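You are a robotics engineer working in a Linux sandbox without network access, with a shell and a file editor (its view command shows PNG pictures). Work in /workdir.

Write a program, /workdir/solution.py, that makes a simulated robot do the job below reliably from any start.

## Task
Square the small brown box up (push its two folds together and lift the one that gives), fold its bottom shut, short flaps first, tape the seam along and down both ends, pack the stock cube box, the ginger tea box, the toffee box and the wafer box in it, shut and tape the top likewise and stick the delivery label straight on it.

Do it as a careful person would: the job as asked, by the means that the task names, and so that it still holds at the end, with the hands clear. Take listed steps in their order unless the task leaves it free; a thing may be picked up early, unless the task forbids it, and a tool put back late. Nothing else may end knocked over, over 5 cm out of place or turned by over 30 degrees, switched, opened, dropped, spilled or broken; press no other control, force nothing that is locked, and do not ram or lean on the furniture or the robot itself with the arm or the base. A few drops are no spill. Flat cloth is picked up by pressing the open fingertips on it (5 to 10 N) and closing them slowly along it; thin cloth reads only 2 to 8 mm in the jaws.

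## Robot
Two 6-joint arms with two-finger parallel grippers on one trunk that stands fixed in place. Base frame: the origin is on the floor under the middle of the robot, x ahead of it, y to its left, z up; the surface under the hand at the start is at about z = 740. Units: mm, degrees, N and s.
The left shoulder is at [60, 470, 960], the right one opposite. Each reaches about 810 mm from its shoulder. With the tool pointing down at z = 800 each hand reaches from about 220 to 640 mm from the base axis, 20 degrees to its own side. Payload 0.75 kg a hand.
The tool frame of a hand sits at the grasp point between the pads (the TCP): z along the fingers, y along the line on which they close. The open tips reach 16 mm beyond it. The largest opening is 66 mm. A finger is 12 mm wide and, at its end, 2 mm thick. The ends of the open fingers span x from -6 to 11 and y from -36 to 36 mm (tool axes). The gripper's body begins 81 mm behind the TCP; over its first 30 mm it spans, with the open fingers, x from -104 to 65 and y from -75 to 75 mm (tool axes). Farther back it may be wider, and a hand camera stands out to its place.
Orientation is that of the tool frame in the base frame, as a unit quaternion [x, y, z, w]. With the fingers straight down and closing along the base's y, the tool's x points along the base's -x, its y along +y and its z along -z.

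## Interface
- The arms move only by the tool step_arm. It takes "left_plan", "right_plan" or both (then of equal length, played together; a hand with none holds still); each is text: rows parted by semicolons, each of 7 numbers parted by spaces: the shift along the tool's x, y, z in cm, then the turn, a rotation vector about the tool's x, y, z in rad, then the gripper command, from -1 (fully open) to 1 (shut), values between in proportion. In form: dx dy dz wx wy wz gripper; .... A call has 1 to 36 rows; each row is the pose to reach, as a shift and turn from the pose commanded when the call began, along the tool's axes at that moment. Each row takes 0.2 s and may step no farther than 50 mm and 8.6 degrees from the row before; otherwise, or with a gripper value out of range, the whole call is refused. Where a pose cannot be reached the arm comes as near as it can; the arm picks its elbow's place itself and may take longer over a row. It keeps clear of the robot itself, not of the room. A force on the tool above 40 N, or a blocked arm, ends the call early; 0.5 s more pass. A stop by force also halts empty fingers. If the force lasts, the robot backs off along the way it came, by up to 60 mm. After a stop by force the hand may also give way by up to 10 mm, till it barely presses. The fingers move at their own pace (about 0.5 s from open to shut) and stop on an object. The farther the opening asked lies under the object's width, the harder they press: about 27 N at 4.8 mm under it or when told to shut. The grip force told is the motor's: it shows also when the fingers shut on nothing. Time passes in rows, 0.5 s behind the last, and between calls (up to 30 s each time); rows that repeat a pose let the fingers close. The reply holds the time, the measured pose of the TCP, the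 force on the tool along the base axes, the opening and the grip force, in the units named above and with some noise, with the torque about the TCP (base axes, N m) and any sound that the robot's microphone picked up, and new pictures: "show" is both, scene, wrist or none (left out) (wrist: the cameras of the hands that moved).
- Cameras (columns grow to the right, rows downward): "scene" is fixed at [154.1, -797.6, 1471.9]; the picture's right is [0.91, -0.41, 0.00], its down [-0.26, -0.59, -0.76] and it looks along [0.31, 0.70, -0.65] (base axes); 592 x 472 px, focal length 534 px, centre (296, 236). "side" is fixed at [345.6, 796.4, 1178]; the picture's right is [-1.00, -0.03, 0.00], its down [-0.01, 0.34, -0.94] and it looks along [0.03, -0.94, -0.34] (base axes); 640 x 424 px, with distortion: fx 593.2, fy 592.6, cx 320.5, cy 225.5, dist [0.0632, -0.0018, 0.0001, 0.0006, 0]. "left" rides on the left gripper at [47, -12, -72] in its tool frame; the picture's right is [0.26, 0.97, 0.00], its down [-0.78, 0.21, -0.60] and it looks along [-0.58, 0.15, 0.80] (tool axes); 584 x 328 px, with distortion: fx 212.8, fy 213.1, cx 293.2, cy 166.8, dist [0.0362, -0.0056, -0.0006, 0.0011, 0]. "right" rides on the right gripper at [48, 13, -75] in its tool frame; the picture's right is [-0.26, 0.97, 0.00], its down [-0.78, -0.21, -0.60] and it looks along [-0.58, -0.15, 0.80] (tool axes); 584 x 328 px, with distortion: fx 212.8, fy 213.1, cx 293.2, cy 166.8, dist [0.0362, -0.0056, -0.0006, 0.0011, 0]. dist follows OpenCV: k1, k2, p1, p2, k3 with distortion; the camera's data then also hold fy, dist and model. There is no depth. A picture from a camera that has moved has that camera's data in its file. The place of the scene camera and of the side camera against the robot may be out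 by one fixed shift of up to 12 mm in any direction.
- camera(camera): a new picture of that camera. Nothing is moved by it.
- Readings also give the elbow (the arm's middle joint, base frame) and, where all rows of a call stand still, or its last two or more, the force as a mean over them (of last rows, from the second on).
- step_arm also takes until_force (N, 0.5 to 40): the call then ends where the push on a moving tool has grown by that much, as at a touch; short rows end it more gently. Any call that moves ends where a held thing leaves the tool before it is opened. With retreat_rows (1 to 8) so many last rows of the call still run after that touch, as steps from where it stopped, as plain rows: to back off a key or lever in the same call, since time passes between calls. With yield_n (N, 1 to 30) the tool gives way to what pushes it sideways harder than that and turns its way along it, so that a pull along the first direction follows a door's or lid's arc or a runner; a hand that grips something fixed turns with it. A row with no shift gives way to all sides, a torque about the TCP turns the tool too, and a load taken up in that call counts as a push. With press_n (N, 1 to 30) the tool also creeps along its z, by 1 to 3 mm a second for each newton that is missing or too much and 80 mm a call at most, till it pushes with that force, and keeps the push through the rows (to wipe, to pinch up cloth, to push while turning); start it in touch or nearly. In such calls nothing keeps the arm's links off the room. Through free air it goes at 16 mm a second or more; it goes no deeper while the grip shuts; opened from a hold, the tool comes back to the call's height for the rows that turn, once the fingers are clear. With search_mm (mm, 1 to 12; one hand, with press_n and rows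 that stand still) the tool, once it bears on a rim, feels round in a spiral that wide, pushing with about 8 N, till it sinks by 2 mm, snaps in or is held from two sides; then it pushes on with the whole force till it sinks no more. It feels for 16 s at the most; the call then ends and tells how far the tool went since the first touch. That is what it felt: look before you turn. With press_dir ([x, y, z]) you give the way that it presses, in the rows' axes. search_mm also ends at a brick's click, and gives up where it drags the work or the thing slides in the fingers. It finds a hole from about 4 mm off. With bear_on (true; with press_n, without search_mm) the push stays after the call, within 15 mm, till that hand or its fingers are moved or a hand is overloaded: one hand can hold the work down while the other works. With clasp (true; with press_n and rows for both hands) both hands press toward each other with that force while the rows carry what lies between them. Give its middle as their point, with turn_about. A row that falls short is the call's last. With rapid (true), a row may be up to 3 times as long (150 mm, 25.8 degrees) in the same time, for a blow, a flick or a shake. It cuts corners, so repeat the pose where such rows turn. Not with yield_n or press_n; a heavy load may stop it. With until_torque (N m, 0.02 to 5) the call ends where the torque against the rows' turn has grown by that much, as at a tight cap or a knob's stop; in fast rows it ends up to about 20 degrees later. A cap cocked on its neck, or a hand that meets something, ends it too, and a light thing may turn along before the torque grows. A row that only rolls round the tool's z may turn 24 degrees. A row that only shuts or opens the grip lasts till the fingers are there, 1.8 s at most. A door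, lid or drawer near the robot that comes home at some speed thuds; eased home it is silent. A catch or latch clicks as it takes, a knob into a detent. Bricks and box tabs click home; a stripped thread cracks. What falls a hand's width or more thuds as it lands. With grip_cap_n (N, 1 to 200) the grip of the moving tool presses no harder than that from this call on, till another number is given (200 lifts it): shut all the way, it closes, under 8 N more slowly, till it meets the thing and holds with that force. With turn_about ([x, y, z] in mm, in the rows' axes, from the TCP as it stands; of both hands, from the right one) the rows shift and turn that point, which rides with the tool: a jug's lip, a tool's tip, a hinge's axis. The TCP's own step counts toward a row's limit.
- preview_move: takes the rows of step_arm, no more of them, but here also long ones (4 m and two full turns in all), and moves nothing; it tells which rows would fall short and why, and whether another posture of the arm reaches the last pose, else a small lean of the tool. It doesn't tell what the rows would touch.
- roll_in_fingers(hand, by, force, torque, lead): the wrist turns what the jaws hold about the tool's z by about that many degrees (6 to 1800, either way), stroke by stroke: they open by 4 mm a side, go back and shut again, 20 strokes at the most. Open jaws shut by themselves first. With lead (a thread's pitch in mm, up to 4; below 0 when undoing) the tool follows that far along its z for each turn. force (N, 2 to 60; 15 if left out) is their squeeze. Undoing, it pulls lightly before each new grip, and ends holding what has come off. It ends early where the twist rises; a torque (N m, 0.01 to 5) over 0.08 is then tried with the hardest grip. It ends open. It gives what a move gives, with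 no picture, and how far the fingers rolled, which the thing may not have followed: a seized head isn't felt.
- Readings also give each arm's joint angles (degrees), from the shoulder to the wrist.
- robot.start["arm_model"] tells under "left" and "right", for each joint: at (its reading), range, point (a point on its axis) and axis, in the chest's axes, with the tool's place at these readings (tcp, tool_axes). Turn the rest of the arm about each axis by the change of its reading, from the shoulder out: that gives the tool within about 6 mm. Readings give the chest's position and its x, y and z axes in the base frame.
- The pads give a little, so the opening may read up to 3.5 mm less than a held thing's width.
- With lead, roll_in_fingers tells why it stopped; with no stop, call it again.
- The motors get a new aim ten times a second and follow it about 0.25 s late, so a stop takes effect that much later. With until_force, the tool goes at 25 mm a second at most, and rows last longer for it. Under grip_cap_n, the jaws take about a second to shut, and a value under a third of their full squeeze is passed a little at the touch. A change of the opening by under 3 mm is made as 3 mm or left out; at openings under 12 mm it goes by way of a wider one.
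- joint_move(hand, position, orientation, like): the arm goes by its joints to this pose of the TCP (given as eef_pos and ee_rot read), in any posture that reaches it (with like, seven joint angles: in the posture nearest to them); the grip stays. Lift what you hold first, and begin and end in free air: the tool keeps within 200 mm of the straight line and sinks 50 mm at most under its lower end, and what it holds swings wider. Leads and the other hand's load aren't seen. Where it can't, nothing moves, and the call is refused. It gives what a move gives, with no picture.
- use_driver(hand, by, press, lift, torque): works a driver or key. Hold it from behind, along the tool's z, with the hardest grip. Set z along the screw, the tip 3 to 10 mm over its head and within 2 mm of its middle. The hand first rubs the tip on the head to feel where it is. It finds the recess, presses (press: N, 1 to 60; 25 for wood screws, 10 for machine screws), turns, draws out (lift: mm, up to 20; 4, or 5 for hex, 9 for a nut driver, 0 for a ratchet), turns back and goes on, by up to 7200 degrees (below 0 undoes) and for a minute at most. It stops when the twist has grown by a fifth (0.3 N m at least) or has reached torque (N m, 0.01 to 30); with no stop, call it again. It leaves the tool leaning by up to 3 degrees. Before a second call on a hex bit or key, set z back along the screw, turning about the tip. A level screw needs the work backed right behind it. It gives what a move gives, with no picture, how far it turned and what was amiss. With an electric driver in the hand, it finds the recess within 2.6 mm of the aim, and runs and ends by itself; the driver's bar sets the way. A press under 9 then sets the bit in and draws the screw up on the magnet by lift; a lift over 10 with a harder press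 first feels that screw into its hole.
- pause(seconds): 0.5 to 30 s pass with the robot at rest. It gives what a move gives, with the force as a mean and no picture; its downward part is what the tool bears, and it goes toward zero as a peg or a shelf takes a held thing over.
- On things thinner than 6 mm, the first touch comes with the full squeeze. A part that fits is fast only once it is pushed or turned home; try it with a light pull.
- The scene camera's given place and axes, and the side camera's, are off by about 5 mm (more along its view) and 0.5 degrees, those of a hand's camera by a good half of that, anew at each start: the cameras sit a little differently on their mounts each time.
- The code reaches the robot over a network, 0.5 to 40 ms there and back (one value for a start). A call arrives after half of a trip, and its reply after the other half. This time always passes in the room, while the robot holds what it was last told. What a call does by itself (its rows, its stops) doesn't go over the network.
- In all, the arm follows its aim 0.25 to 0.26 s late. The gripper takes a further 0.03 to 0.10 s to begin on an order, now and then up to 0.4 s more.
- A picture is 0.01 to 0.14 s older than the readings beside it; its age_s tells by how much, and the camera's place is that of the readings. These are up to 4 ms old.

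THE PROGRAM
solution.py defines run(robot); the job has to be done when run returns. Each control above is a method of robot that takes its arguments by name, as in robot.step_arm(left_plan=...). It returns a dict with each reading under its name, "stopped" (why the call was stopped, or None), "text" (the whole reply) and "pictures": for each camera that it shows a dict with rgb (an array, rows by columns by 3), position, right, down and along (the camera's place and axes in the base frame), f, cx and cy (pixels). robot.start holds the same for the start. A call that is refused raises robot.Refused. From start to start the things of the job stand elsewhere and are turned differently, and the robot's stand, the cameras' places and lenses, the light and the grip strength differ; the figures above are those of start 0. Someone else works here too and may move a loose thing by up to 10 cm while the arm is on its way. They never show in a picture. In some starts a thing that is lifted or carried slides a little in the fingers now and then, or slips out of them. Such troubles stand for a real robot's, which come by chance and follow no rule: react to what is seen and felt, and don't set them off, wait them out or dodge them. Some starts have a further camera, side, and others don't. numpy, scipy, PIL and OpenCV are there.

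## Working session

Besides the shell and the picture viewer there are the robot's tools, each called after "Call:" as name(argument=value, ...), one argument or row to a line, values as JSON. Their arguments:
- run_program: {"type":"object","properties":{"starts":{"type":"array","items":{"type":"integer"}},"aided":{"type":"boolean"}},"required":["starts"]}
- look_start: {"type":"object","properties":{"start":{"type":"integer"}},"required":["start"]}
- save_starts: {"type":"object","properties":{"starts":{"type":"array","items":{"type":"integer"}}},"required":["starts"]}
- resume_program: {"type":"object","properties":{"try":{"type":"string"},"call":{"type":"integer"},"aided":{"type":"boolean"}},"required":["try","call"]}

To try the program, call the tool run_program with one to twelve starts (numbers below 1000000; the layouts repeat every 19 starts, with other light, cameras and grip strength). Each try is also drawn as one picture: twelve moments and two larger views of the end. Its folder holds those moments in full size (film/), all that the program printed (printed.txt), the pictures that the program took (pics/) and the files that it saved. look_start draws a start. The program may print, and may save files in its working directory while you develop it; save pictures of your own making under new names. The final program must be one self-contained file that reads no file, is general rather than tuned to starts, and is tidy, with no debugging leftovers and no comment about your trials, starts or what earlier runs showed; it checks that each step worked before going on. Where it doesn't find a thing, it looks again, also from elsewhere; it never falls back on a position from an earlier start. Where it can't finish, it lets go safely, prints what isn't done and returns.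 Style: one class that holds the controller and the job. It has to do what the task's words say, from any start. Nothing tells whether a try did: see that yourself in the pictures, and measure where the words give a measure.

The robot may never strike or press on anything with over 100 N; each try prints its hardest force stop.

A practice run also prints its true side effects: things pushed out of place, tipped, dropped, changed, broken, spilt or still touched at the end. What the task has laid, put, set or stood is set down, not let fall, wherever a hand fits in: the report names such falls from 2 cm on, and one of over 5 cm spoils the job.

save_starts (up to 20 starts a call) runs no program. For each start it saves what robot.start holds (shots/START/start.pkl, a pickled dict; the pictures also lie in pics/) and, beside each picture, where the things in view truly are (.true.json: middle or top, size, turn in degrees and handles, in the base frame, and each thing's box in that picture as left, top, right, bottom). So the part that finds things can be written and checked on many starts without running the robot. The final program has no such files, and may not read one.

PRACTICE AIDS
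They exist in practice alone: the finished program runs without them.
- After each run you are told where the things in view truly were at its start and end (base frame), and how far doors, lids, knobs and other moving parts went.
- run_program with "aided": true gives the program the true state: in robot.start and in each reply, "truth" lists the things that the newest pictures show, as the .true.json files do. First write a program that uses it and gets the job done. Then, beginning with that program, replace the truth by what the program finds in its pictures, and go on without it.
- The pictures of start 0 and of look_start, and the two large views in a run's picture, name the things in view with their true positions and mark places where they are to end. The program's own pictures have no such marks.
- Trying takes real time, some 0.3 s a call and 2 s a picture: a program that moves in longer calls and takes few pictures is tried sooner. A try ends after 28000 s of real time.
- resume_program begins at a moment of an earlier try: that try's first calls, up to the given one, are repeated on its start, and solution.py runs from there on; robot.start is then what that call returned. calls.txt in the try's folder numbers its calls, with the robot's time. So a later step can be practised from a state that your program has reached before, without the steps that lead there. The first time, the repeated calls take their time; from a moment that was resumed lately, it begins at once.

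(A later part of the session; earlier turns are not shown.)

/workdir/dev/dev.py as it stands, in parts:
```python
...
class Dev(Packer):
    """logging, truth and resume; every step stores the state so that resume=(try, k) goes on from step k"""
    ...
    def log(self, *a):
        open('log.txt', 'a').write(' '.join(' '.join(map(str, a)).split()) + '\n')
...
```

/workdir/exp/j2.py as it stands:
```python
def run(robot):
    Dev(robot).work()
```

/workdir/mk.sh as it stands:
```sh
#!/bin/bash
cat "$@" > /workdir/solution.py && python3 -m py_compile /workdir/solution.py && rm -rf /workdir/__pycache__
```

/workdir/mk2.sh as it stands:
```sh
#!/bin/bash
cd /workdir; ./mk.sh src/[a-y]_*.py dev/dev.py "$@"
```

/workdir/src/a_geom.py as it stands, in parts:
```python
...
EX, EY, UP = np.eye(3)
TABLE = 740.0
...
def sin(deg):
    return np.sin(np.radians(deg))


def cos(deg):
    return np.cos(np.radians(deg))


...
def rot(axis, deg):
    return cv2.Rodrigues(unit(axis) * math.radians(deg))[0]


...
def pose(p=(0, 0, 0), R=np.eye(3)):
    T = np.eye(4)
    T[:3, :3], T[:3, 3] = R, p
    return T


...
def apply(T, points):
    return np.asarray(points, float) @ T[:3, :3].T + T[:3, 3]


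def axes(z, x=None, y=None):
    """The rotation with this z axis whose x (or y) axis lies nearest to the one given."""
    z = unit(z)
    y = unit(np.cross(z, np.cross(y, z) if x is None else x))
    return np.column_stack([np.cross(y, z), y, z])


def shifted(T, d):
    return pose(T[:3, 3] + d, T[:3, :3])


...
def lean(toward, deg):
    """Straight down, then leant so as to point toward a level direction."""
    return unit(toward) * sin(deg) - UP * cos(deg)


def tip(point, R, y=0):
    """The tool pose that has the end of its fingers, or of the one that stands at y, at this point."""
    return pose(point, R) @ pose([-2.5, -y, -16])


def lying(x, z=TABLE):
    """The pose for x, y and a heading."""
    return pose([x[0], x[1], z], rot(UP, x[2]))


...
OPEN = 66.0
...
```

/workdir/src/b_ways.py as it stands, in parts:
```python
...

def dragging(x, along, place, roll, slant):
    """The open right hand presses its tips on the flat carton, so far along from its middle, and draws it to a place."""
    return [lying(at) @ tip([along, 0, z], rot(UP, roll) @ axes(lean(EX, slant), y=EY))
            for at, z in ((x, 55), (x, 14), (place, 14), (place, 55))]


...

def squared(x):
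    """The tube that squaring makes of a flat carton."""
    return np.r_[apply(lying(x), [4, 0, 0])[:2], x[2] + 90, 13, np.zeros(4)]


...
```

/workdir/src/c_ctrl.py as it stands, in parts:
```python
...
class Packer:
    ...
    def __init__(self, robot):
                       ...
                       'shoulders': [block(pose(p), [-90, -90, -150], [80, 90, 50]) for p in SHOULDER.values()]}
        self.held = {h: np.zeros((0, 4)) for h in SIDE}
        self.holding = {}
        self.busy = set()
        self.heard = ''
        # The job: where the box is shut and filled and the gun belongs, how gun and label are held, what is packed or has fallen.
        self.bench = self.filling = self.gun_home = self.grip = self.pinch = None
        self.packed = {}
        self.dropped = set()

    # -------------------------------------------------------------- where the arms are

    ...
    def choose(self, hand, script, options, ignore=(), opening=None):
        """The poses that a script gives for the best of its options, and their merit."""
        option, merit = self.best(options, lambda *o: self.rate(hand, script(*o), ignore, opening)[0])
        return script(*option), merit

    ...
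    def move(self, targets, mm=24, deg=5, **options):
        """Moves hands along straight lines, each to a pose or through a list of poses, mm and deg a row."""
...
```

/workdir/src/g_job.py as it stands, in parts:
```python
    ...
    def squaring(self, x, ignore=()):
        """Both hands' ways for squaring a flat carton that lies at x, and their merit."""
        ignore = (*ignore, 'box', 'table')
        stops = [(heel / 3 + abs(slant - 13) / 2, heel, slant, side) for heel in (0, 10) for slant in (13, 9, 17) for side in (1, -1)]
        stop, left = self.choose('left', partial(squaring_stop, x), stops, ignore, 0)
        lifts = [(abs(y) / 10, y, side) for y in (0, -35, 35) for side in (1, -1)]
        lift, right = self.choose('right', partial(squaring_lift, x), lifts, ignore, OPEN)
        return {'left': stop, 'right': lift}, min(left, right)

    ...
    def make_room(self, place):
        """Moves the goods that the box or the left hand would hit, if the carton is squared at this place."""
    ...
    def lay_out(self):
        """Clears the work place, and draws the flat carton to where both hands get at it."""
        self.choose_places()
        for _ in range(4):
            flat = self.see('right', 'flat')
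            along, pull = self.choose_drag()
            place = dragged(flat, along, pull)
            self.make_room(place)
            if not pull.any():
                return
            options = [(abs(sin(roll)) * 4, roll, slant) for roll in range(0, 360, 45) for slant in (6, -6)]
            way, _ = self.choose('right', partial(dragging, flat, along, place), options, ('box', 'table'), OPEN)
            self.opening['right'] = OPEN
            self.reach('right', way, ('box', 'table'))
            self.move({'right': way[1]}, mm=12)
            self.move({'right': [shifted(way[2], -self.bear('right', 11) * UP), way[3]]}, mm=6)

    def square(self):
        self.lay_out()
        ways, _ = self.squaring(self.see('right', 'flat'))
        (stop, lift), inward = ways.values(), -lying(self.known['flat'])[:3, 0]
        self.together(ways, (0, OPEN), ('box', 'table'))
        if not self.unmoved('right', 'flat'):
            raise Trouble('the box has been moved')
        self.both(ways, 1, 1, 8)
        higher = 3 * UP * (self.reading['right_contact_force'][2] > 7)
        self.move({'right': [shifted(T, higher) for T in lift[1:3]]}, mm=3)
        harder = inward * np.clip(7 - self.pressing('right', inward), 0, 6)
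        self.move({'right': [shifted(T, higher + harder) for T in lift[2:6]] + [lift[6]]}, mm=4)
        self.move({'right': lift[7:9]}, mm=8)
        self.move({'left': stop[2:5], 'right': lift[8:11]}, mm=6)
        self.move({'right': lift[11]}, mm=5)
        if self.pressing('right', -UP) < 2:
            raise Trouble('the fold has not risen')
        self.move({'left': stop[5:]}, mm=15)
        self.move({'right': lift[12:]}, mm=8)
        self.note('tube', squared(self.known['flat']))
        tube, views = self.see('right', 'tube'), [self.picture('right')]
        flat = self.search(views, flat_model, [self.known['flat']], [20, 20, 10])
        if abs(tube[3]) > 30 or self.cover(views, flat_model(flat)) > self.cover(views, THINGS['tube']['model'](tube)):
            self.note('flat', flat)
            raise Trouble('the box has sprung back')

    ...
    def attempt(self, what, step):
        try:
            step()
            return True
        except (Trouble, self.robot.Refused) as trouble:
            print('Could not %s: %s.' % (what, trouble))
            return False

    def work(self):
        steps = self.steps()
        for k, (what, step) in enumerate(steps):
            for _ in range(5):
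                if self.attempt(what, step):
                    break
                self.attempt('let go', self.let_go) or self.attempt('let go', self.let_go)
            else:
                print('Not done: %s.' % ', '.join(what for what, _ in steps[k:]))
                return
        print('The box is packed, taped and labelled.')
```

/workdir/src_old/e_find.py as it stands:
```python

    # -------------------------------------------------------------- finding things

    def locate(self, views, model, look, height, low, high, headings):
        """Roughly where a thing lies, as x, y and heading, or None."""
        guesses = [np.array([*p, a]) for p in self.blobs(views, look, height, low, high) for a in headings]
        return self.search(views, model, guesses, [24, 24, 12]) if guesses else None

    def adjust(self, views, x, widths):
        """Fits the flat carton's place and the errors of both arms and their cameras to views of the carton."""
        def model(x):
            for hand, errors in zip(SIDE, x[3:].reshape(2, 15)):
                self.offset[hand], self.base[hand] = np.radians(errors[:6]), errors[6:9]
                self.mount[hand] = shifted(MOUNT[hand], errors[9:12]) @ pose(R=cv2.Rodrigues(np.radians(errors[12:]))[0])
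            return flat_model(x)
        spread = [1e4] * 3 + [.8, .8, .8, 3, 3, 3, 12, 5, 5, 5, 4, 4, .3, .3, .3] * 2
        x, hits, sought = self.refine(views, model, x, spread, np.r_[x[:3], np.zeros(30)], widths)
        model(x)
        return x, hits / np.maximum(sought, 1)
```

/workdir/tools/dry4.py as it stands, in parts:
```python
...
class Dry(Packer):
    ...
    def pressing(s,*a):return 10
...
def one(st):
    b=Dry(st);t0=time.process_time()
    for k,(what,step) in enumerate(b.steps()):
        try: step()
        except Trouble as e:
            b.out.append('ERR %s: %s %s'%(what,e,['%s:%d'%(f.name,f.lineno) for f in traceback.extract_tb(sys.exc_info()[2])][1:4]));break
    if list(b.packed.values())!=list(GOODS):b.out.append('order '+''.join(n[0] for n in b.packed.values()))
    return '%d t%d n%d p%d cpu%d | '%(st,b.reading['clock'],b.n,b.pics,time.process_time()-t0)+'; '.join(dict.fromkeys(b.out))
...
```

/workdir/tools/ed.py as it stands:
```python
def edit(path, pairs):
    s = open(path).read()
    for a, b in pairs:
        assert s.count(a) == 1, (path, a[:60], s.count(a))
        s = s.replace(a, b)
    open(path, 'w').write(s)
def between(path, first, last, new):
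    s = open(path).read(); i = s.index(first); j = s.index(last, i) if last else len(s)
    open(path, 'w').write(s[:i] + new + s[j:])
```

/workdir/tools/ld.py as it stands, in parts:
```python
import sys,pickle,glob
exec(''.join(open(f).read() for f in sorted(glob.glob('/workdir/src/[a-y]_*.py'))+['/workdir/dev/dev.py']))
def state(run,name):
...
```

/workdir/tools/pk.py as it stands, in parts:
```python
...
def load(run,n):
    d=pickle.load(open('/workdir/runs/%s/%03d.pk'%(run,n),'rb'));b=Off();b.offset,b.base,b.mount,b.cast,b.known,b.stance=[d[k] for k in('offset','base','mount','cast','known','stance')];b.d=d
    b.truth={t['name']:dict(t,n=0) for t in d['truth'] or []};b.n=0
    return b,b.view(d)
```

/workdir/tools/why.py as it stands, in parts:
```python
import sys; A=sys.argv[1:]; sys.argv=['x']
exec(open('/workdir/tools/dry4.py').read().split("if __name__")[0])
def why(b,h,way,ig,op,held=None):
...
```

```bash
cd /workdir
python3 - <<'E'
exec(open('tools/ed.py').read())
between('src/b_ways.py','def dragging(','def squared(','''def dragging(x, along, pull, turn):
    """The shut right hand presses on the flat carton, so far along from its middle, and draws it over the table."""
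    return [tip(apply(lying(x), [along, 0, z]) + share * pull, rot(UP, turn) @ axes(lean(EX, 6), x=EY))
            for share, z in ((0, 55), (0, 14), (1, 14), (1, 55))]


def dragged(x, along, pull):
    """Where that leaves the carton, which trails behind the finger, less so from its left end."""
    turned = x[2] + math.degrees(pull @ lying(x)[:3, 1] * max(along, along / 2) / (along ** 2 + 110 ** 2))
    return np.r_[(apply(lying(x), along * EX) + pull - rot(UP, turned) @ EX * along)[:2], turned]


def squaring_stop(x, heel, slant, side):
    """The shut left hand at the flat carton's left fold: above, down on the table, following the rising wall, off."""
    F = lying(x) @ pose([-185, 0, 0])
    steps = [(-14, 55, slant), (-11, -2, slant), (-5, 8, slant), (26, 14, 36), (45, 27, 43), (14, 32, 43), (-75, 125, 43)]
    return [F @ tip([u, 0, z], rot(EX, heel) @ axes(lean(EX, a), x=side * EY)) for u, z, a in steps]


def squaring_lift(x, slant, y, side):
    """The open right hand pushes the right fold and lifts it, then both tips bend the tube past square.

    The carton only buckles open if it is pushed right at the crease: one tip lies on it and so sets the height of the other.
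    """
    def arc(angle, pivot, radius, height=0.0):
        return pivot + radius * cos(angle), height + (radius - height) * sin(angle)
    steps = [(383, 70), (383, 3.5), (358, 3.5), *[arc(a, 209, 150, 3.5) for a in (6, 12, 20)], arc(30, 207, 150, 3.5),
             arc(45, 211, 150, 3.5), arc(60, 211, 150, 3.5), arc(75, 242, 148), arc(90, 268, 146), arc(90, 270, 142),
             arc(105, 272, 139), arc(120, 274, 140), arc(135, 276, 142),
             *[arc(a, 275, 152) for a in (125, 113, 101, 90)], (300, 160), (320, 215)]
    F = lying(x) @ pose([-191, 0, 0])
    return [F @ tip([u, y, z], axes(lean(-EX, slant if k < 7 else 6), y=side * EX), 33 * side) for k, (u, z) in enumerate(steps)]


''')
edit('src/g_job.py',[("abs(slant - 13) / 2, heel, slant, side) for heel in (0, 10) for slant in (13, 9, 17)","abs(slant - 30) / 2, heel, slant, side) for heel in (0, 10) for slant in (30, 24, 36, 16)"),
("lifts = [(abs(y) / 10, y, side) for y","lifts = [(abs(y) / 10, (5.5, 4, 7)[self.setbacks % 3], y, side) for y"),
("""            options = [(abs(sin(roll)) * 4, roll, slant) for roll in range(0, 360, 45) for slant in (6, -6)]
            way, _ = self.choose('right', partial(dragging, flat, along, place), options, ('box', 'table'), OPEN)
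            self.opening['right'] = OPEN
""","""            way, _ = self.choose('right', partial(dragging, flat, along, pull), [(0, 0), (0, 60), (0, -60)], ('box', 'table'), 0)
            self.opening['right'] = 0
"""),
("""            place = dragged(flat, along, pull)
            self.make_room(place)
""","""            self.make_room(dragged(flat, along, pull))
"""),
("""        higher = 3 * UP * (self.reading['right_contact_force'][2] > 7)
        self.move({'right': [shifted(T, higher) for T in lift[1:3]]}, mm=3)
        harder = inward * np.clip(7 - self.pressing('right', inward), 0, 6)
        self.move({'right': [shifted(T, higher + harder) for T in lift[2:6]] + [lift[6]]}, mm=4)
""","""        for harder in range(0, 21, 3):
            self.move({'right': shifted(lift[2], harder * inward)}, mm=3)
            if np.dot(self.reading['right_contact_force'], inward + UP / 3) < -13:
                break
        self.move({'right': [shifted(T, harder * share * inward) for T, share in zip(lift[3:7], (1, 1, .7, .3))]}, mm=4)
"""),
("""            for _ in range(5):
                if self.attempt(what, step):""","""            for self.setbacks in range(5):
                if self.attempt(what, step):""")])
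edit('src/c_ctrl.py',[("        self.dropped = set()\n","        self.dropped = set()\n        self.setbacks = 0\n")])
edit('dev/dev.py',[("self.dropped = set()\n","self.dropped = set(); self.setbacks = 0\n")])
E
cat > /tmp/dry5.py <<'E'
src=open('/workdir/tools/dry4.py').read().replace("enumerate(b.steps())","enumerate(b.steps()[:3])")
exec(src)
E
cp /tmp/dry5.py tools/dry5.py; M=12 python3 tools/dry5.py | sed -E 's/bench \[[^]]*\]; (fill \[[^]]*\]; )?//; s/; order $//' | cut -c1-250
```

```text
0 t114 n48 p9 cpu7 | drag 130 [-28 28]->[466 -245 -54]; tof->[463 40]
1 t78 n29 p6 cpu3 | order 
2 t133 n50 p9 cpu5 | drag -130 [-49 49]->[326 -228 -104]; sto->[265 80]
3 t75 n30 p6 cpu4 | order 
4 t70 n29 p6 cpu6 | order 
5 t104 n42 p8 cpu5 | sto->[490 240]
6 t144 n60 p11 cpu9 | drag 130 [100 0]->[374 -252 -92]; sto->[445 160]; tof->[490 280]
7 t96 n42 p8 cpu2 | sto->[355 120]
8 t129 n56 p10 cpu3 | l tof[0, 9, 1]; tof->[490 280]; sto->[400 120]
9 t99 n42 p8 cpu2 | sto->[288 80]
10 t72 n29 p6 cpu2 | order 
11 t122 n50 p9 cpu19 | drag -130 [-70 0]->[326 -170 -99]; gin->[490 320]
12 t100 n43 p8 cpu3 | sto->[265 80]
13 t140 n62 p11 cpu7 | drag -130 [-71 71]->[347 -242 -95]; put:1298 r m8(e3 c10); tof->[490 0]; sto->[400 120]
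14 t81 n31 p6 cpu7 | order 
15 t139 n61 p11 cpu5 | drag -130 [40 0]->[317 -266 -81]; sto->[265 80]; tof->[490 120]
16 t102 n42 p8 cpu27 | waf->[383 200]
17 t128 n50 p9 cpu5 | drag -130 [-100 0]->[340 -216 -113]; sto->[355 80]
18 t99 n43 p8 cpu2 | sto->[283 80]
```

```bash
cd /workdir && cat > exp/e44.py <<'E'
def run(robot):
    Dev(robot, last=1).work()
E
./mk2.sh exp/e44.py; cat > sq <<'E'
#!/bin/bash
grep -E "lay_out/(move|anchor)|SAW flat|SAW tube|^> |square(/both)?/move|TROUBLE" runs/$1/log.txt | sed -E 's/ t=[0-9]+//; s/square\/(lay_out\/)?(bear\/)?move:[0-9]+/\2/; s/ \|//g; s/ w66.0| w65.9| w66.1| w0.0| w0.1//g; s/-0([] ])/0\1/g' | cut -c1-140
E
```

```text
(no output)
```

Call:
run_program(
  starts=[21,25,13],
  aided=true,
)

```text
start 21: the program ran to its end; ended at 269 s after 107 calls; force stops 0; side effects: none; picture: runs/074_start21/film.png
truly, at the start (base frame, mm): small brown box middle [386.0, -202.0, 742.0], turned -112.0 degrees; stock cube box middle [398.0, -23.0, 755.0], turned -160.0 degrees; small brown box inside top [344.0, -186.0, 818.0], turned -112.0 degrees; ginger tea box middle [384.0, 144.0, 760.0], turned -175.0 degrees; toffee box middle [347.0, 271.0, 756.0], turned 96.0 degrees; wafer box middle [610.0, -57.0, 759.0], turned -71.0 degrees; delivery label middle [572.0, 94.0, 815.0], turned -84.0 degrees; small brown box back top flap middle [412.0, -374.0, 751.0], turned to 0.0 degrees (shut 90.0, open 0.0); small brown box back wall middle [330.0, -341.0, 751.0], turned to 178.0 degrees (shut 90.0, open 0.0); small brown box front top flap middle [468.0, -235.0, 742.0], turned to 0.0 degrees (shut 90.0, open 0.0); small brown box left top flap middle [478.0, -201.0, 748.0], turned to 0.0 degrees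 (shut 90.0, open 0.0); small brown box left wall middle [399.0, -170.0, 748.0], turned to 2.0 degrees (shut 90.0, open 0.0); small brown box back bottom flap middle [247.0, -308.0, 751.0], turned to 0.0 degrees (shut 90.0, open 0.0); small brown box right bottom flap middle [238.0, -342.0, 744.0], turned to -0.0 degrees (shut 90.0, open 0.0); red tape gun middle [401.0, -591.0, 769.0], turned 5.0 degrees; small brown box front bottom flap middle [303.0, -169.0, 742.0], turned to 0.0 degrees (shut 90.0, open 0.0)
truly, at the end (base frame, mm): small brown box middle [370.0, -167.0, 742.0], turned -110.0 degrees; stock cube box middle [357.0, 116.0, 755.0], turned -74.0 degrees; small brown box inside top [328.0, -152.0, 818.0], turned -110.0 degrees; ginger tea box middle [265.0, 121.0, 760.0], turned -75.0 degrees; toffee box middle [347.0, 271.0, 756.0], turned 96.0 degrees; wafer box middle [610.0, -57.0, 759.0], turned -71.0 degrees; delivery label middle [572.0, 94.0, 815.0], turned -84.0 degrees; small brown box left wall middle [402.0, -79.0, 817.0], turned to 75.7 degrees (shut 90.0, open 0.0); label feeder middle [598.0, 97.0, 777.0], turned -84.0 degrees; small brown box left top flap middle [482.0, -107.0, 817.0], turned to 0.0 degrees (shut 90.0, open 0.0); small brown box left bottom flap middle [322.0, -50.0, 817.0], turned to 0.0 degrees (shut 90.0, open 0.0); small brown box back bottom flap middle [274.0, -171.0, 891.0], turned to 0.1 degrees (shut 90.0, open 0.0); small brown box back wall middle [358.0, -201.0, 891.0], turned to 104.3 degrees (shut 90.0, open 0.0); small brown box right bottom flap middle [247.0, -261.0, 816.0], turned to 0.0 degrees (shut 90.0, open 0.0); small brown box front top flap middle [454.0, -197.0, 742.0], turned to 0.0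 degrees (shut 90.0, open 0.0); small brown box right wall middle [326.0, -289.0, 816.0], turned to 75.7 degrees (shut 90.0, open 0.0)
truly, parts that move: small brown box back top flap turns from 90 (shut) to 0 (open) degrees: 0 at the start, 0 to 0.1 on the way, 0.1 at the end; small brown box back wall turns from 90 (shut) to 0 (open) degrees: 178 at the start, 89.1 to 178 on the way, 104.3 at the end; small brown box front top flap turns from 90 (shut) to 0 (open) degrees: 0 at the start, 0 to 0 on the way, 0 at the end; small brown box left top flap turns from 90 (shut) to 0 (open) degrees: 0 at the start, 0 to 0 on the way, 0 at the end; small brown box left wall turns from 90 (shut) to 0 (open) degrees: 2 at the start, 2 to 90.9 on the way, 75.7 at the end; small brown box back bottom flap turns from 90 (shut) to 0 (open) degrees: 0 at the start, 0 to 0.1 on the way, 0.1 at the end; small brown box right bottom flap turns from 90 (shut) to 0 (open) degrees: -0 at the start, -0 to -0 on the way, 0 at the end; small brown box front bottom flap turns from 90 (shut) to 0 (open) degrees: 0 at the start, 0 to 0 on the way, 0 at the end
The box is packed, taped and labelled.

start 25: the program ran to its end; ended at 302 s after 118 calls; force stops 0; side effects: none; picture: runs/074_start25/film.png
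truly, at the start (base frame, mm): small brown box middle [356.0, -196.0, 742.0], turned -115.0 degrees; stock cube box middle [252.0, 14.0, 755.0], turned 0.0 degrees; small brown box inside top [316.0, -177.0, 818.0], turned -115.0 degrees; ginger tea box middle [346.0, 242.0, 760.0], turned 15.0 degrees; toffee box middle [355.0, -10.0, 756.0], turned -8.0 degrees; wafer box middle [325.0, 135.0, 759.0], turned 126.0 degrees; delivery label middle [493.0, 44.0, 815.0], turned -73.0 degrees; label feeder middle [518.0, 51.0, 777.0], turned -73.0 degrees; small brown box left bottom flap middle [294.0, -128.0, 748.0], turned to 0.0 degrees (shut 90.0, open 0.0); small brown box back top flap middle [374.0, -370.0, 751.0], turned to 0.0 degrees (shut 90.0, open 0.0); small brown box back wall middle [293.0, -332.0, 751.0], turned to 178.0 degrees (shut 90.0, open 0.0); small brown box right top flap middle [356.0, -400.0, 744.0], turned to -0.0 degrees (shut 90.0, open 0.0); small brown box front top flap middle [437.0, -234.0, 742.0], turned to 0.0 degrees (shut 90.0, open 0.0); small brown box left top flap middle [448.0, -200.0, 748.0], turned to 0.0 degrees (shut 90.0, open 0.0); small brown box right wall middle [278.0, -364.0, 744.0], turned to 2.0 degrees (shut 90.0, open 0.0); small brown box left wall middle [371.0, -164.0, 748.0], turned to 2.0 degrees (shut 90.0, open 0.0)
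truly, at the end (base frame, mm): small brown box middle [362.0, -208.0, 742.0], turned -94.0 degrees; stock cube box middle [449.0, 162.0, 755.0], turned 106.0 degrees; small brown box inside top [318.0, -205.0, 818.0], turned -94.0 degrees; ginger tea box middle [346.0, 242.0, 760.0], turned 15.0 degrees; toffee box middle [493.0, 281.0, 756.0], turned 60.0 degrees; wafer box middle [325.0, 135.0, 759.0], turned 126.0 degrees; delivery label middle [493.0, 44.0, 815.0], turned -73.0 degrees; label feeder middle [518.0, 51.0, 777.0], turned -73.0 degrees; small brown box left wall middle [368.0, -114.0, 817.0], turned to 75.9 degrees (shut 90.0, open 0.0); small brown box left top flap middle [453.0, -120.0, 817.0], turned to 0.0 degrees (shut 90.0, open 0.0); small brown box left bottom flap middle [283.0, -109.0, 817.0], turned to 0.0 degrees (shut 90.0, open 0.0); small brown box back bottom flap middle [271.0, -238.0, 891.0], turned to 0.1 degrees (shut 90.0, open 0.0); small brown box back wall middle [360.0, -244.0, 891.0], turned to 104.1 degrees (shut 90.0, open 0.0); small brown box front top flap middle [451.0, -213.0, 742.0], turned to 0.1 degrees (shut 90.0, open 0.0); small brown box front bottom flap middle [273.0, -202.0, 742.0], turned to 0.0 degrees (shut 90.0, open 0.0); small brown box right bottom flap middle [269.0, -332.0, 816.0], turned to 0.0 degrees (shut 90.0, open 0.0)
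truly, parts that move: small brown box left bottom flap turns from 90 (shut) to 0 (open) degrees: 0 at the start, 0 to 0 on the way, 0 at the end; small brown box back top flap turns from 90 (shut) to 0 (open) degrees: 0 at the start, 0 to 0.1 on the way, 0.1 at the end; small brown box back wall turns from 90 (shut) to 0 (open) degrees: 178 at the start, 88.2 to 178 on the way, 104.1 at the end; small brown box right top flap turns from 90 (shut) to 0 (open) degrees: -0 at the start, -0 to -0 on the way, 0 at the end; small brown box front top flap turns from 90 (shut) to 0 (open) degrees: 0 at the start, 0 to 0.1 on the way, 0.1 at the end; small brown box left top flap turns from 90 (shut) to 0 (open) degrees: 0 at the start, 0 to 0 on the way, 0 at the end; small brown box right wall turns from 90 (shut) to 0 (open) degrees: 2 at the start, 2 to 91.8 on the way, 75.9 at the end; small brown box left wall turns from 90 (shut) to 0 (open) degrees: 2 at the start, 2 to 91.8 on the way, 75.9 at the end
The box is packed, taped and labelled.

start 13: the program ran to its end; ended at 298 s after 117 calls; force stops 0; side effects: none; picture: runs/074_start13/film.png
truly, at the start (base frame, mm): stock cube box middle [299.0, -30.0, 755.0], turned -13.0 degrees; small brown box inside top [371.0, -223.0, 818.0], turned -106.0 degrees; ginger tea box middle [273.0, 90.0, 760.0], turned 53.0 degrees; toffee box middle [449.0, -18.0, 756.0], turned 66.0 degrees; wafer box middle [518.0, 146.0, 759.0], turned -11.0 degrees; delivery label middle [596.0, 19.0, 815.0], turned -91.0 degrees; small brown box back wall middle [372.0, -380.0, 751.0], turned to 178.0 degrees (shut 90.0, open 0.0); small brown box back top flap middle [457.0, -405.0, 751.0], turned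 to 0.0 degrees (shut 90.0, open 0.0); small brown box right wall middle [362.0, -414.0, 744.0], turned to 2.0 degrees (shut 90.0, open 0.0); small brown box back bottom flap middle [287.0, -355.0, 751.0], turned to 0.0 degrees (shut 90.0, open 0.0); small brown box right top flap middle [444.0, -437.0, 744.0], turned to -0.0 degrees (shut 90.0, open 0.0); small brown box right bottom flap middle [281.0, -390.0, 744.0], turned to -0.0 degrees (shut 90.0, open 0.0); small brown box left wall middle [424.0, -202.0, 748.0], turned to 2.0 degrees (shut 90.0, open 0.0); small brown box front top flap middle [499.0, -261.0, 742.0], turned to 0.0 degrees (shut 90.0, open 0.0); small brown box front bottom flap middle [328.0, -211.0, 742.0], turned to 0.0 degrees (shut 90.0, open 0.0); small brown box left top flap middle [505.0, -226.0, 748.0], turned to 0.0 degrees (shut 90.0, open 0.0)
truly, at the end (base frame, mm): small brown box middle [352.0, -230.0, 742.0], turned -101.0 degrees; stock cube box middle [398.0, 116.0, 755.0], turned 15.0 degrees; small brown box inside top [308.0, -221.0, 818.0], turned -101.0 degrees; ginger tea box middle [273.0, 90.0, 760.0], turned 53.0 degrees; toffee box middle [488.0, -8.0, 756.0], turned 14.0 degrees; wafer box middle [518.0, 146.0, 759.0], turned -11.0 degrees; delivery label middle [596.0, 19.0, 815.0], turned -91.0 degrees; small brown box left wall middle [371.0, -136.0, 817.0], turned to 77.0 degrees (shut 90.0, open 0.0); small brown box left bottom flap middle [287.0, -120.0, 817.0], turned to 0.0 degrees (shut 90.0, open 0.0); small brown box left top flap middle [454.0, -153.0, 817.0], turned to 0.0 degrees (shut 90.0, open 0.0); small brown box back bottom flap middle [259.0, -246.0, 892.0], turned to 0.1 degrees (shut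 90.0, open 0.0); small brown box back wall middle [346.0, -263.0, 892.0], turned to 103.0 degrees (shut 90.0, open 0.0); label feeder middle [622.0, 19.0, 777.0], turned -91.0 degrees; small brown box back top flap middle [433.0, -280.0, 892.0], turned to 0.1 degrees (shut 90.0, open 0.0); small brown box right bottom flap middle [244.0, -340.0, 816.0], turned to 0.0 degrees (shut 90.0, open 0.0); small brown box right wall middle [328.0, -356.0, 816.0], turned to 77.0 degrees (shut 90.0, open 0.0)
truly, parts that move: small brown box back wall turns from 90 (shut) to 0 (open) degrees: 178 at the start, 88.7 to 178 on the way, 103 at the end; small brown box back top flap turns from 90 (shut) to 0 (open) degrees: 0 at the start, 0 to 0.1 on the way, 0.1 at the end; small brown box right wall turns from 90 (shut) to 0 (open) degrees: 2 at the start, 2 to 91.3 on the way, 77 at the end; small brown box back bottom flap turns from 90 (shut) to 0 (open) degrees: 0 at the start, 0 to 0.1 on the way, 0.1 at the end; small brown box right top flap turns from 90 (shut) to 0 (open) degrees: -0 at the start, -0 to -0 on the way, 0 at the end; small brown box right bottom flap turns from 90 (shut) to 0 (open) degrees: -0 at the start, -0 to -0 on the way, 0 at the end; small brown box left wall turns from 90 (shut) to 0 (open) degrees: 2 at the start, 2 to 91.3 on the way, 77 at the end; small brown box front top flap turns from 90 (shut) to 0 (open) degrees: 0 at the start, 0 to 0 on the way, 0 at the end
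The box is packed, taped and labelled.
```

```bash
cd /workdir; ./sq 074_start21 | tail -12; python3 - <<'E'
import glob,pickle
for r in sorted(glob.glob('runs/05[49]_start*')+glob.glob('runs/06[03]_start*')):
    for f in sorted(glob.glob(r+'/*.pk'))[-12:]:
        w=pickle.load(open(f,'rb'))['where']
        if 'peel' in w and 'see' not in w: print(f,w)
E
cat src/d_look.py; grep -n "def label_grip" -A32 src/b_ways.py
```

```text
94  L [439 13 755] e[0 0 3] F[-8 8 6] R [322 -334 763] e[-1 0 0] F[1 1 2] small [392 -110 745] y-110 t2
95  R [330 -314 763] e[-1 -4 0] F[-4 -10 8] small [396 -100 746] y-110 t2
96  R [331 -313 763] e[-1 -6 1] F[-10 -16 16]
97  R [331 -312 763] e[-2 -8 1] F[-11 -18 19] small [398 -98 746] y-110 t2
98  R [337 -296 832] e[-1 -8 -4] F[-5 -12 1] lw 29
99  R [356 -246 891] e[1 -5 1] F[-5 -9 7] lw 60
100  L [430 -22 765] e[8 16 -14] F[-2 10 -3] R [365 -223 915] e[5 1 10] F[-3 -6 11] lw 90 small [386 -136 753] y-110 t6
101  R [366 -221 915] e[6 6 13] F[0 0 28] w66.2
102  L [462 76 874] e[0 0 -3] F[5 -3 -2] lw 84 small [385 -135 742] y-109 t0
103  R [350 -255 926] e[1 2 -1] F[2 2 -2] lw 77 small [370 -167 742] y-110 t0
104  R [344 -274 971] e[0 0 -3] F[0 0 -3] lw 76
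SAW tube [370 -182 -20 13 1 0 1 1] error [5 1 0]

    # -------------------------------------------------------------- looking

    def viewpoints(self, hand, target, distance, slant, ignore=(), headings=(0, 360), below=-17, count=300):
        """Postures from which the hand's camera has a free sight of a point, so many degrees below its axis."""
        found, chance, solids = [], self.random.uniform, self.obstacles(ignore)
        theirs, sizes = self.balls(OTHER[hand], self.wanted[OTHER[hand]])
        for _ in range(count):
            along = lean(rot(UP, chance(*headings)) @ EX, chance(*slant))
            eye = target - chance(*distance) * along
            camera = pose(eye, rot(along, chance(0, 360)) @ axes(along, x=EX) @ rot(EX, below))
            postures = [q for q in self.postures(hand, camera @ inv(self.mount[hand])) if self.ease(q[None]) > 10 and abs(q[4]) > .35]
            sight = np.linspace(eye, target - 70 * along, 12)
            if postures and (np.linalg.norm(sight[:, None] - theirs, axis=2) - sizes).min() > 30 \
                    and all(block_distance(sight, solid).min() > 15 for solid in solids):
                found += postures
        found = np.reshape(found, (-1, 6))
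        return found[(self.clearance(hand, found, opening=OPEN) > 35) & (found[:, 2] < 2.5)] if len(found) else found

    def picture(self, hand):
        """A view from a hand's camera: straightened, sorted by colour, with the arms marked as hiding it."""
        shot = self.call('camera', camera=hand)['pictures'][hand]
        view = dict(hand=hand, joints=self.joints(hand), focus=np.array([shot['f'], shot.get('fy', shot['f'])]),
                    centre=np.array([shot['cx'], shot['cy']]) - .5)
        lens = np.vstack([np.column_stack([np.diag(view['focus']), view['centre']]), UP])
        rgb = cv2.undistort(shot['rgb'], lens, np.array(shot.get('dist', [0] * 5), float)).astype(np.float32)
        colours = view['colours'] = classify(rgb, self.cast.setdefault(hand, colour_cast(rgb)))
        fingers = np.vstack([(FINGER + [0, self.reading[hand + '_width'] / 2, 0]) * [1, s, 1] for s in (1, -1)])
        fingers = outline(view, project(view, self.mount[hand], fingers), np.arange(len(fingers)).reshape(2, -1))[0]
        other, (height, width) = OTHER[hand], colours.shape
        centres, radii = self.balls(other, self.joints(other), held=np.zeros((0, 4)))
        centres = apply(inv(self.camera(view)), centres[0])
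        sight = rays(view, np.stack(np.meshgrid(np.arange(1.5, width, 4), np.arange(1.5, height, 4)), -1))
        beside = np.sqrt(np.abs((centres ** 2).sum(1) - np.maximum(sight @ centres.T, 0) ** 2)) - radii
        beside = cv2.resize(beside.min(-1), (width, height))
        plain = grown(~grown(~np.isin(colours, [COLOURS.index('grey'), COLOURS.index('dark')]) & (fingers == 0), 2), 3)
        vivid = np.isin(colours, [COLOURS.index(name) for name in ('yellow', 'green', 'red', 'blue')])
        hidden = ~vivid & ((fingers > 0) | (beside < -2)) | plain & (grown(fingers, 20) | (beside < 30))
        colours[hidden | grown(rgb.max(-1) == 0, 2)] = COLOURS.index('hidden')
        return dict(view, rgb=rgb, logs=np.log(cv2.GaussianBlur(rgb, (0, 0), 1) + 12), layers=[*cv2.split(chroma(rgb, .4)), rgb[..., 1] / 500])

    def camera(self, view):
        return self.tool(view['hand'], view['joints']) @ self.mount[view['hand']]

    def drawn(self, views, model):
        """The pixels of a model's corners in each view, and for each look the rows of its shapes."""
        shapes = [shape for look in model for shape in model[look]]
        rows = iter(np.split(np.arange(sum(map(len, shapes))), np.cumsum([len(shape) for shape in shapes])))
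        pixels = np.array([project(view, self.camera(view), np.vstack(shapes)) for view in views])
        return pixels, {look: [next(rows) for _ in model[look]] for look in model}

    def cover(self, views, model):
        """The sum of the evidence that a model covers."""
        pixels, groups = self.drawn(views, model)
        total = 0
        for (view, seen), look in itertools.product(zip(views, pixels), groups):
            mask = outline(view, seen, groups[look])[0]
            total += cv2.mean(evidence(view, look), mask)[0] * cv2.countNonZero(mask)
        return total

    def search(self, views, model, guesses, steps):
        """The parameters, climbed to from the best of some guesses, with which a model covers most evidence.

        Those from the fifth on are the angles of flaps, which may hardly show: they change only for a clear gain.
        """
        def worth(x):
            return self.cover(views, model(x)) - np.minimum(40 * np.abs(x - guesses[0])[4:], 350).sum()
        results = []
        for score, x in sorted(((worth(x), x) for x in guesses), key=lambda r: -r[0])[:3]:
            for scale in (1, .5, .25, .12):
                before = None
                while before != score:
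                    before = score
                    for step in np.vstack([np.diag(steps), -np.diag(steps)]) * scale:
                        trial = worth(x + step) if step.any() else score
                        if trial > score + 2:
                            score, x = trial, x + step
            results.append((score, np.array(x, float)))
        return max(results, key=lambda r: r[0])[1]

    def refine(self, views, model, x, spread, prior=None, widths=(10, 6, 3, 2)):
        """Fits a model's outline to the edges in the views.

        Gives its numbers, for each view how many edge points it hit and sought, and how unsure each number is.
        """
        prior = x if prior is None else prior
        for width in widths:
            pixels, groups = self.drawn(views, model(x))
            slopes = np.stack([self.drawn(views, model(x + d))[0] - pixels for d in .01 * np.eye(len(x))], -1) / .01
            found = [(k, *edges(view, look, pixels[k], groups[look], width))
                     for k, view in enumerate(views) for look in groups]
            misses = np.concatenate([A @ pixels[k].ravel() - b for k, A, b, _ in found])
            J = np.vstack([A @ slopes[k].reshape(-1, len(x)) for k, A, _, _ in found])
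            step, stiff = np.zeros(len(x)), (max(width / 3, 1) / np.array(spread, float)) ** 2
            for scale in (1, .5, .3, .25, .25):
                weighted = J.T / (1 + ((misses + J @ step) / (scale * width)) ** 2)
                step = -np.linalg.solve(weighted @ J + np.diag(stiff), weighted @ misses + stiff * (x - prior))
            x = x + step
        owners = np.concatenate([[k] * len(b) for k, _, b, _ in found]).astype(int)
        hits = np.bincount(owners, np.abs(misses + J @ step) < 1.5, len(views))
        sought = np.bincount([k for k, *_ in found], [sought for *_, sought in found])
        return x, hits, sought, np.sqrt(np.diag(np.linalg.inv(weighted @ J + np.diag(stiff))))

    def blobs(self, views, look, height, low, high):
        """Where patches of a look lie at some height, within these bounds of x and y."""
        found = []
        for view in views:
            camera = self.camera(view)
            _, _, stats, middles = cv2.connectedComponentsWithStats(cv2.erode((evidence(view, look) > 0).astype(np.uint8), None))
            for sight in rays(view, middles[1:][stats[1:, 4] > 40]) @ camera[:3, :3].T:
                point = (camera[:3, 3] + sight * (height - camera[2, 3]) / min(sight[2], -.01))[:2]
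                if (point > low).all() and (point < high).all():
                    found.append(point)
        return found
181:def label_grip(turn, side):
182-    """The pinch on the label's free end, in the label's frame."""
183-    return tip([-43, 0, 0], rot(UP, turn) @ axes(lean(EX, 72), y=side * UP))
184-
185-
186-def peeling(L, grip):
187-    return [L @ shifted(grip, d) for d in ([-45, 0, 2], [0, 0, 0], [-15, 0, 12], [-50, 0, 30], [-110, 0, 70], [-110, 0, 120])]
188-
189-
190-def laying(L, grip):
191-    """The drooping label is drawn backward onto its place; then the open fingers rise and leave it."""
192-    def at(x, z, pitch):
193-        return L @ pose([x, 0, z]) @ about([-43, 0, 0], EY, pitch) @ grip
194-    return [at(16, 95, 12), at(10, 45, 16), at(0, 9, 24), at(0, 13, 24), back(at(0, 13, 24), 22),
195-            shifted(back(at(0, 13, 24), 100), 100 * EY)]
196-
197-
198-def dabbing(L, spots, side):
199-    return [L @ tip([x, 0, z], axes(lean(-EX, 15), y=side * EY)) for x in spots for z in (28, -6, 28)][:-1]
```

```bash
cd /workdir && ./sq 059_start1 | tail -7; ./sq 063_start13 | tail -6; ls runs/059_start1/*.pk | tail -8; grep -n "peel" runs/059_start1/log.txt | cut -c1-160; grep -E "SAW label|fit .*label" runs/05*/log.txt runs/06*/log.txt| cut -c1-170; sed -n 60,137p src/e_find.py
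```

```text
> 392 heard: rip
> 393 heard: rip, rip
> 396 heard: rip, rip
> 398 heard: rip, rip, rip, rip
> 401 heard: rip
> 402 heard: rip
> 403 heard: snap
> 180 the left wrist leant on something, up to 17 N
> 181 the left wrist leant on something, up to 16 N
TROUBLE 181 shut and tape its bottom Trouble('the right hand cannot get at its work') ['seal:1705', 'tape:1655', 'take_gun:1629', 'reach:947
> 183 the left wrist leant on something, up to 15 N
> 195 stopped in row 20 (left hand): the force on the tool passed its limit at 40 N (the readings are from after the stop); the commanded po
TROUBLE 196 shut and tape its bottom Trouble('a move ended early: stopped in row 20 (left hand): the force on the tool passed its limit at 4
runs/059_start1/382.pk
runs/059_start1/389.pk
runs/059_start1/390.pk
runs/059_start1/416.pk
runs/059_start1/418.pk
runs/059_start1/420.pk
runs/059_start1/422.pk
runs/059_start1/442.pk
runs/054_start0/log.txt:fit 470 label/see/fit:1053 [ 384.5 -141.7 -5.9 -0.1 90. 90.5 89.7 90.8] hits [133] of [138] doubt 0.4
runs/054_start0/log.txt:fit 472 label/see/fit:1053 [565. 227.5 29.2] hits [63] of [86] doubt 0.3
runs/054_start0/log.txt:fit 492 label/see/fit:1053 [ 376. -146.6 -9.1] hits [63] of [63] doubt 0.4
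runs/054_start0/log.txt:SAW label [376 -147 -9] error [-5 -5 -0]
runs/054_start5/log.txt:fit 404 label/see/fit:1053 [ 379.3 -134.3 -6.7 -0.5 89.8 89.3 89.8 91.7] hits [135] of [145] doubt 0.3
runs/054_start5/log.txt:fit 406 label/see/fit:1053 [525.9 91.1 18.1] hits [67] of [70] doubt 0.3
runs/054_start5/log.txt:fit 427 label/see/fit:1053 [ 373.3 -136.2 -9.2] hits [72] of [72] doubt 0.3
runs/054_start5/log.txt:SAW label [373 -136 -9] error [-1 5 1]
runs/059_start1/log.txt:fit 420 label/see/fit:1081 [ 365.4 -124.4 -21.3 -0.4 89.9 91.3 90. 92.8] hits [144] of [149] doubt 0.3
runs/059_start1/log.txt:fit 422 label/see/fit:1081 [576.1 165.3 11.5] hits [80] of [80] doubt 0.2
runs/059_start1/log.txt:fit 442 label/see/fit:1081 [ 356.4 -125.1 -23.7] hits [76] of [76] doubt 0.3
runs/059_start1/log.txt:SAW label [356 -125 -24] error [-3 -0 -1]
        x, hits, sought, _ = self.refine([self.picture(hand)], kind['model'], before, np.minimum(kind['spread'], 4),
                                         widths=(16, 8, 4, 3))
        return hits[0] >= .3 * sought[0] - 3 and np.linalg.norm(x[:2] - before[:2]) < (16 if name in STANCES else 8)

    def adjust(self, views, x, widths):
        """Fits the flat carton's place and the errors of both arms and their cameras to views of the carton."""
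        def model(x):
            for hand, errors in zip(SIDE, x[3:].reshape(2, 15)):
                self.offset[hand], self.base[hand] = np.radians(errors[:6]), errors[6:9]
                self.mount[hand] = shifted(MOUNT[hand], errors[9:12]) @ pose(R=cv2.Rodrigues(np.radians(errors[12:]))[0])
            return flat_model(x)
        spread = [1e4] * 3 + [.8, .8, .8, 3, 3, 3, 12, 5, 5, 5, 4, 4, .3, .3, .3] * 2
        x, hits, sought, _ = self.refine(views, model, x, spread, np.r_[x[:3], np.zeros(30)], widths)
        model(x)
        return x, hits / np.maximum(sought, 1)

    def overview(self, shift):
        """Pictures of the whole table from both hands, high above it."""
        def above(hand, pitch):
            R = rot(EY, -pitch) @ rot(UP, -15 * SIDE[hand]) @ DOWN
            return pose([310 + 2 * pitch, 230 * SIDE[hand] - 100 + shift, 1110], R)
        views = []
        for hand in sorted(SIDE, key=lambda h: -self.arm_gap(h, self.postures(h, above(h, -5))[0])[0]):
            self.reach(hand, [above(hand, -5), above(hand, 15)])
        for pitch in (-5, 15):
            self.move({hand: [above(hand, pitch)] * 2 for hand in SIDE})
            views += [self.picture(hand) for hand in SIDE]
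        return views

    def tour(self, hand, target, count=7):
        """Pictures of a point from postures that differ as much as they can."""
        places, chosen, views = self.viewpoints(hand, target, (200, 430), (0, 55), ('unseen',), count=1200), [self.wanted[hand]], []
        for _ in range(min(count, len(places))):
            chosen.append(places[np.linalg.norm((places[:, None] - chosen) * [2, 2, 2, 1, 1.5, .7], axis=2).min(1).argmax()])
        chosen = chosen[1:]
        while chosen:
            self.travel(hand, chosen.pop(np.argmin([np.abs(q - self.wanted[hand]).sum() for q in chosen])))
            views.append(self.picture(hand))
        return views

    def table_edges(self, views):
        """How near to the robot and how far to the left the table top reaches."""
        grid, hidden = np.mgrid[150:700:5, -600:560:5, TABLE:TABLE + 1].reshape(3, -1).T, COLOURS.index('hidden')
        colours = np.array([map_coordinates(view['colours'], project(view, self.camera(view), grid).T[::-1], order=0, cval=hidden)
                            for view in views])
        top = grid[(colours == COLOURS.index('table')).sum(0) > .6 * (colours != hidden).sum(0)]
        return np.percentile(top[:, 0], 1), np.percentile(top[:, 1], 99)

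    def survey(self):
        """Calibrates both arms on the flat carton's outline, and finds everything on the table."""
        self.solids['unseen'] = [block(pose(), [175, -800, 700], [900, 600, 830]), block(pose(), [640, -800, 700], [900, 600, 1050])]
        views = self.overview(self.random.uniform(-60, 60) if self.cast else 0)
        guesses = self.spot(views, 'flat', (120, -600), (680, 100), range(-135, -40, 30))
        if not guesses:
            raise Trouble('the flat box is not to be seen')
        x = np.r_[self.search(views, flat_model, guesses, [24, 24, 12]), np.zeros(30)]
        x, _ = self.adjust(views, x, (40, 30, 20, 10, 5, 3))
        for hand in SIDE:
            self.park(OTHER[hand])
            views += self.tour(hand, apply(lying(x), [-60 * SIDE[hand], 0, 0]))
        x, shares = self.adjust(views, x, (30, 20, 10, 5, 3, 2, 2))
        if np.sort(shares)[2] < .45:
            raise Trouble('the pictures of the flat box do not agree')
        self.note('flat', x[:3])
        self.table = self.table_edges(views[:4])
        areas = {'tape gun': ((200, -850), (780, -200), (-30, 0, 30, 60)), 'feeder': ((380, -150), (780, 450), (-30, 0, 30)),
                 'leaflet': ((550, -750), (1100, 250), (-30, 0, 30)),
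                 **{name: ((170, -220), (740, 480), (0, 45, 90, 135), 0) for name in GOODS}}
        for name, area in areas.items():
            guesses, model = self.spot(views[:4], name, *area), THINGS[name]['model']
            if not guesses and name != 'leaflet':
                raise Trouble('the %s is not to be seen' % name)
            if name == 'feeder':
                model = lambda x: {**THINGS['feeder']['model'](x), 'dark/white grey': [corners(feeder_solids(x)[0])]}
            if guesses:
                rough = self.search(views[:4], model, guesses, np.r_[24, 24, 12, np.zeros(len(guesses[0]) - 3)])
                self.note(name, self.fit(views, name, [rough])[0])
        del self.solids['unseen']
```

```bash
cd /workdir && sed -n 1,59p src/e_find.py; ./sq 059_start1 | grep -v "^>" | tail -6;  ./mk2.sh exp/j2.py
```

```text
    # -------------------------------------------------------------- finding things

    def note(self, name, x):
        """Keeps what is known of a thing; the box is one thing in whichever stance."""
        self.known[name] = np.array(x, float)
        if name in STANCES:
            self.stance = name
        if name != 'label':
            self.solids['box' if name in STANCES else name] = THINGS[name]['solids'](self.known[name])

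    def fit(self, views, name, guesses):
        """A thing's numbers as some views show them, and whether its outline matches them well."""
        model, spread = THINGS[name]['model'], np.array(THINGS[name]['spread'])
        x = self.search(views, model, guesses, np.r_[20, 20, 10, np.where(spread[3:] > 10, 24, 0)])
        x, hits, sought, doubt = self.refine(views, model, x, spread)
        return x, hits.sum() > max(.5 * sought.sum(), 12) and doubt[:3].max() < 2

    def spot(self, views, name, low, high, headings, extras=()):
        """Guesses at a thing's numbers, from the patches of its colour between two corners of the table."""
        patches = self.blobs(views, THINGS[name]['look'], THINGS[name]['height'], low, high)
        return [np.r_[p, a, extras] for p in patches for a in headings]

    def see(self, hand, name, here=False, otherwise=None):
        """Finds a thing anew with a hand's camera: from where that is, if here, and else or then from elsewhere.

        For the box, otherwise gives the angles that some flaps have if they are not as they should be.
        """
        kind, before, views = THINGS[name], self.known[name], []
        x = before
        for attempt in range(4):
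            if attempt or not here:
                if attempt > 1 and OTHER[hand] not in self.busy:
                    self.park(OTHER[hand])
                fan = 22 + 15 * attempt if name in BOX_HEIGHT else 180
                places = self.viewpoints(hand, np.r_[x[:2], kind['height']], np.add(kind['distance'], [0, 60 * attempt]),
                                         np.add(kind['slant'], [0, 5 * attempt]),
                                         ('box' if name in (*STANCES, 'label') else name,),
                                         heading(x[:2] - SHOULDER[hand][:2]) + np.array([-fan, fan]))
                places = [q for q in places if all(apart(self.tool(hand, q), self.tool(hand, view['joints']))[1] > 35
                                                   for view in views)]
                if not places:
                    continue
                self.opening[hand] = OPEN
                self.travel(hand, min(places, key=lambda q: np.abs(q - self.wanted[hand]).sum()))
            views = views[-1:] + [self.picture(hand)]
            turns = (0, 45, 90, 135) if name in GOODS else before[2] + np.arange(-25, 335 if name in self.dropped else 26, 25)
            guesses = [before] + [guess for face in (range(3) if name in GOODS and attempt else [None])
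                                  for guess in self.spot(views, name, before[:2] - 130 - 60 * attempt, before[:2] + 130 + 60 * attempt,
                                                         turns, before[3:] if face is None else face)]
            x, sure = self.fit(views, name, guesses + [with_flaps(guess, otherwise) for guess in guesses if otherwise])
            if sure:
                self.note(name, x)
                return x
        raise Trouble('the %s is not to be seen' % ('box' if name in STANCES else name))

    def unmoved(self, hand, name):
        """Whether, seen from where a hand is, a thing still stands where it was found."""
        kind, before = THINGS[name], self.known[name]
61  L [359 -40 765] e[-4 7 -14] F[-1 5 -2] R [424 -240 917] e[4 -3 12] F[0 -3 9] w65.8 lw 92 small [384 -157 752] y-64 t6
62  R [424 -239 917] e[3 0 16] F[-3 -4 23] w65.8
63  L [309 63 872] e[-2 2 -5] F[1 -3 -2] lw 85 small [384 -156 742] y-64 t0 stock [300 84 755] y11 t0
64  R [434 -269 923] e[-1 -1 -3] F[0 1 -2] lw 77 small [393 -178 742] y-64 t0
65  R [441 -286 971] e[-2 -1 -4] F[0 0 -2] lw 76
SAW tube [399 -198 25 15 1 0 1 -1] error [-2 -3 -1]
```

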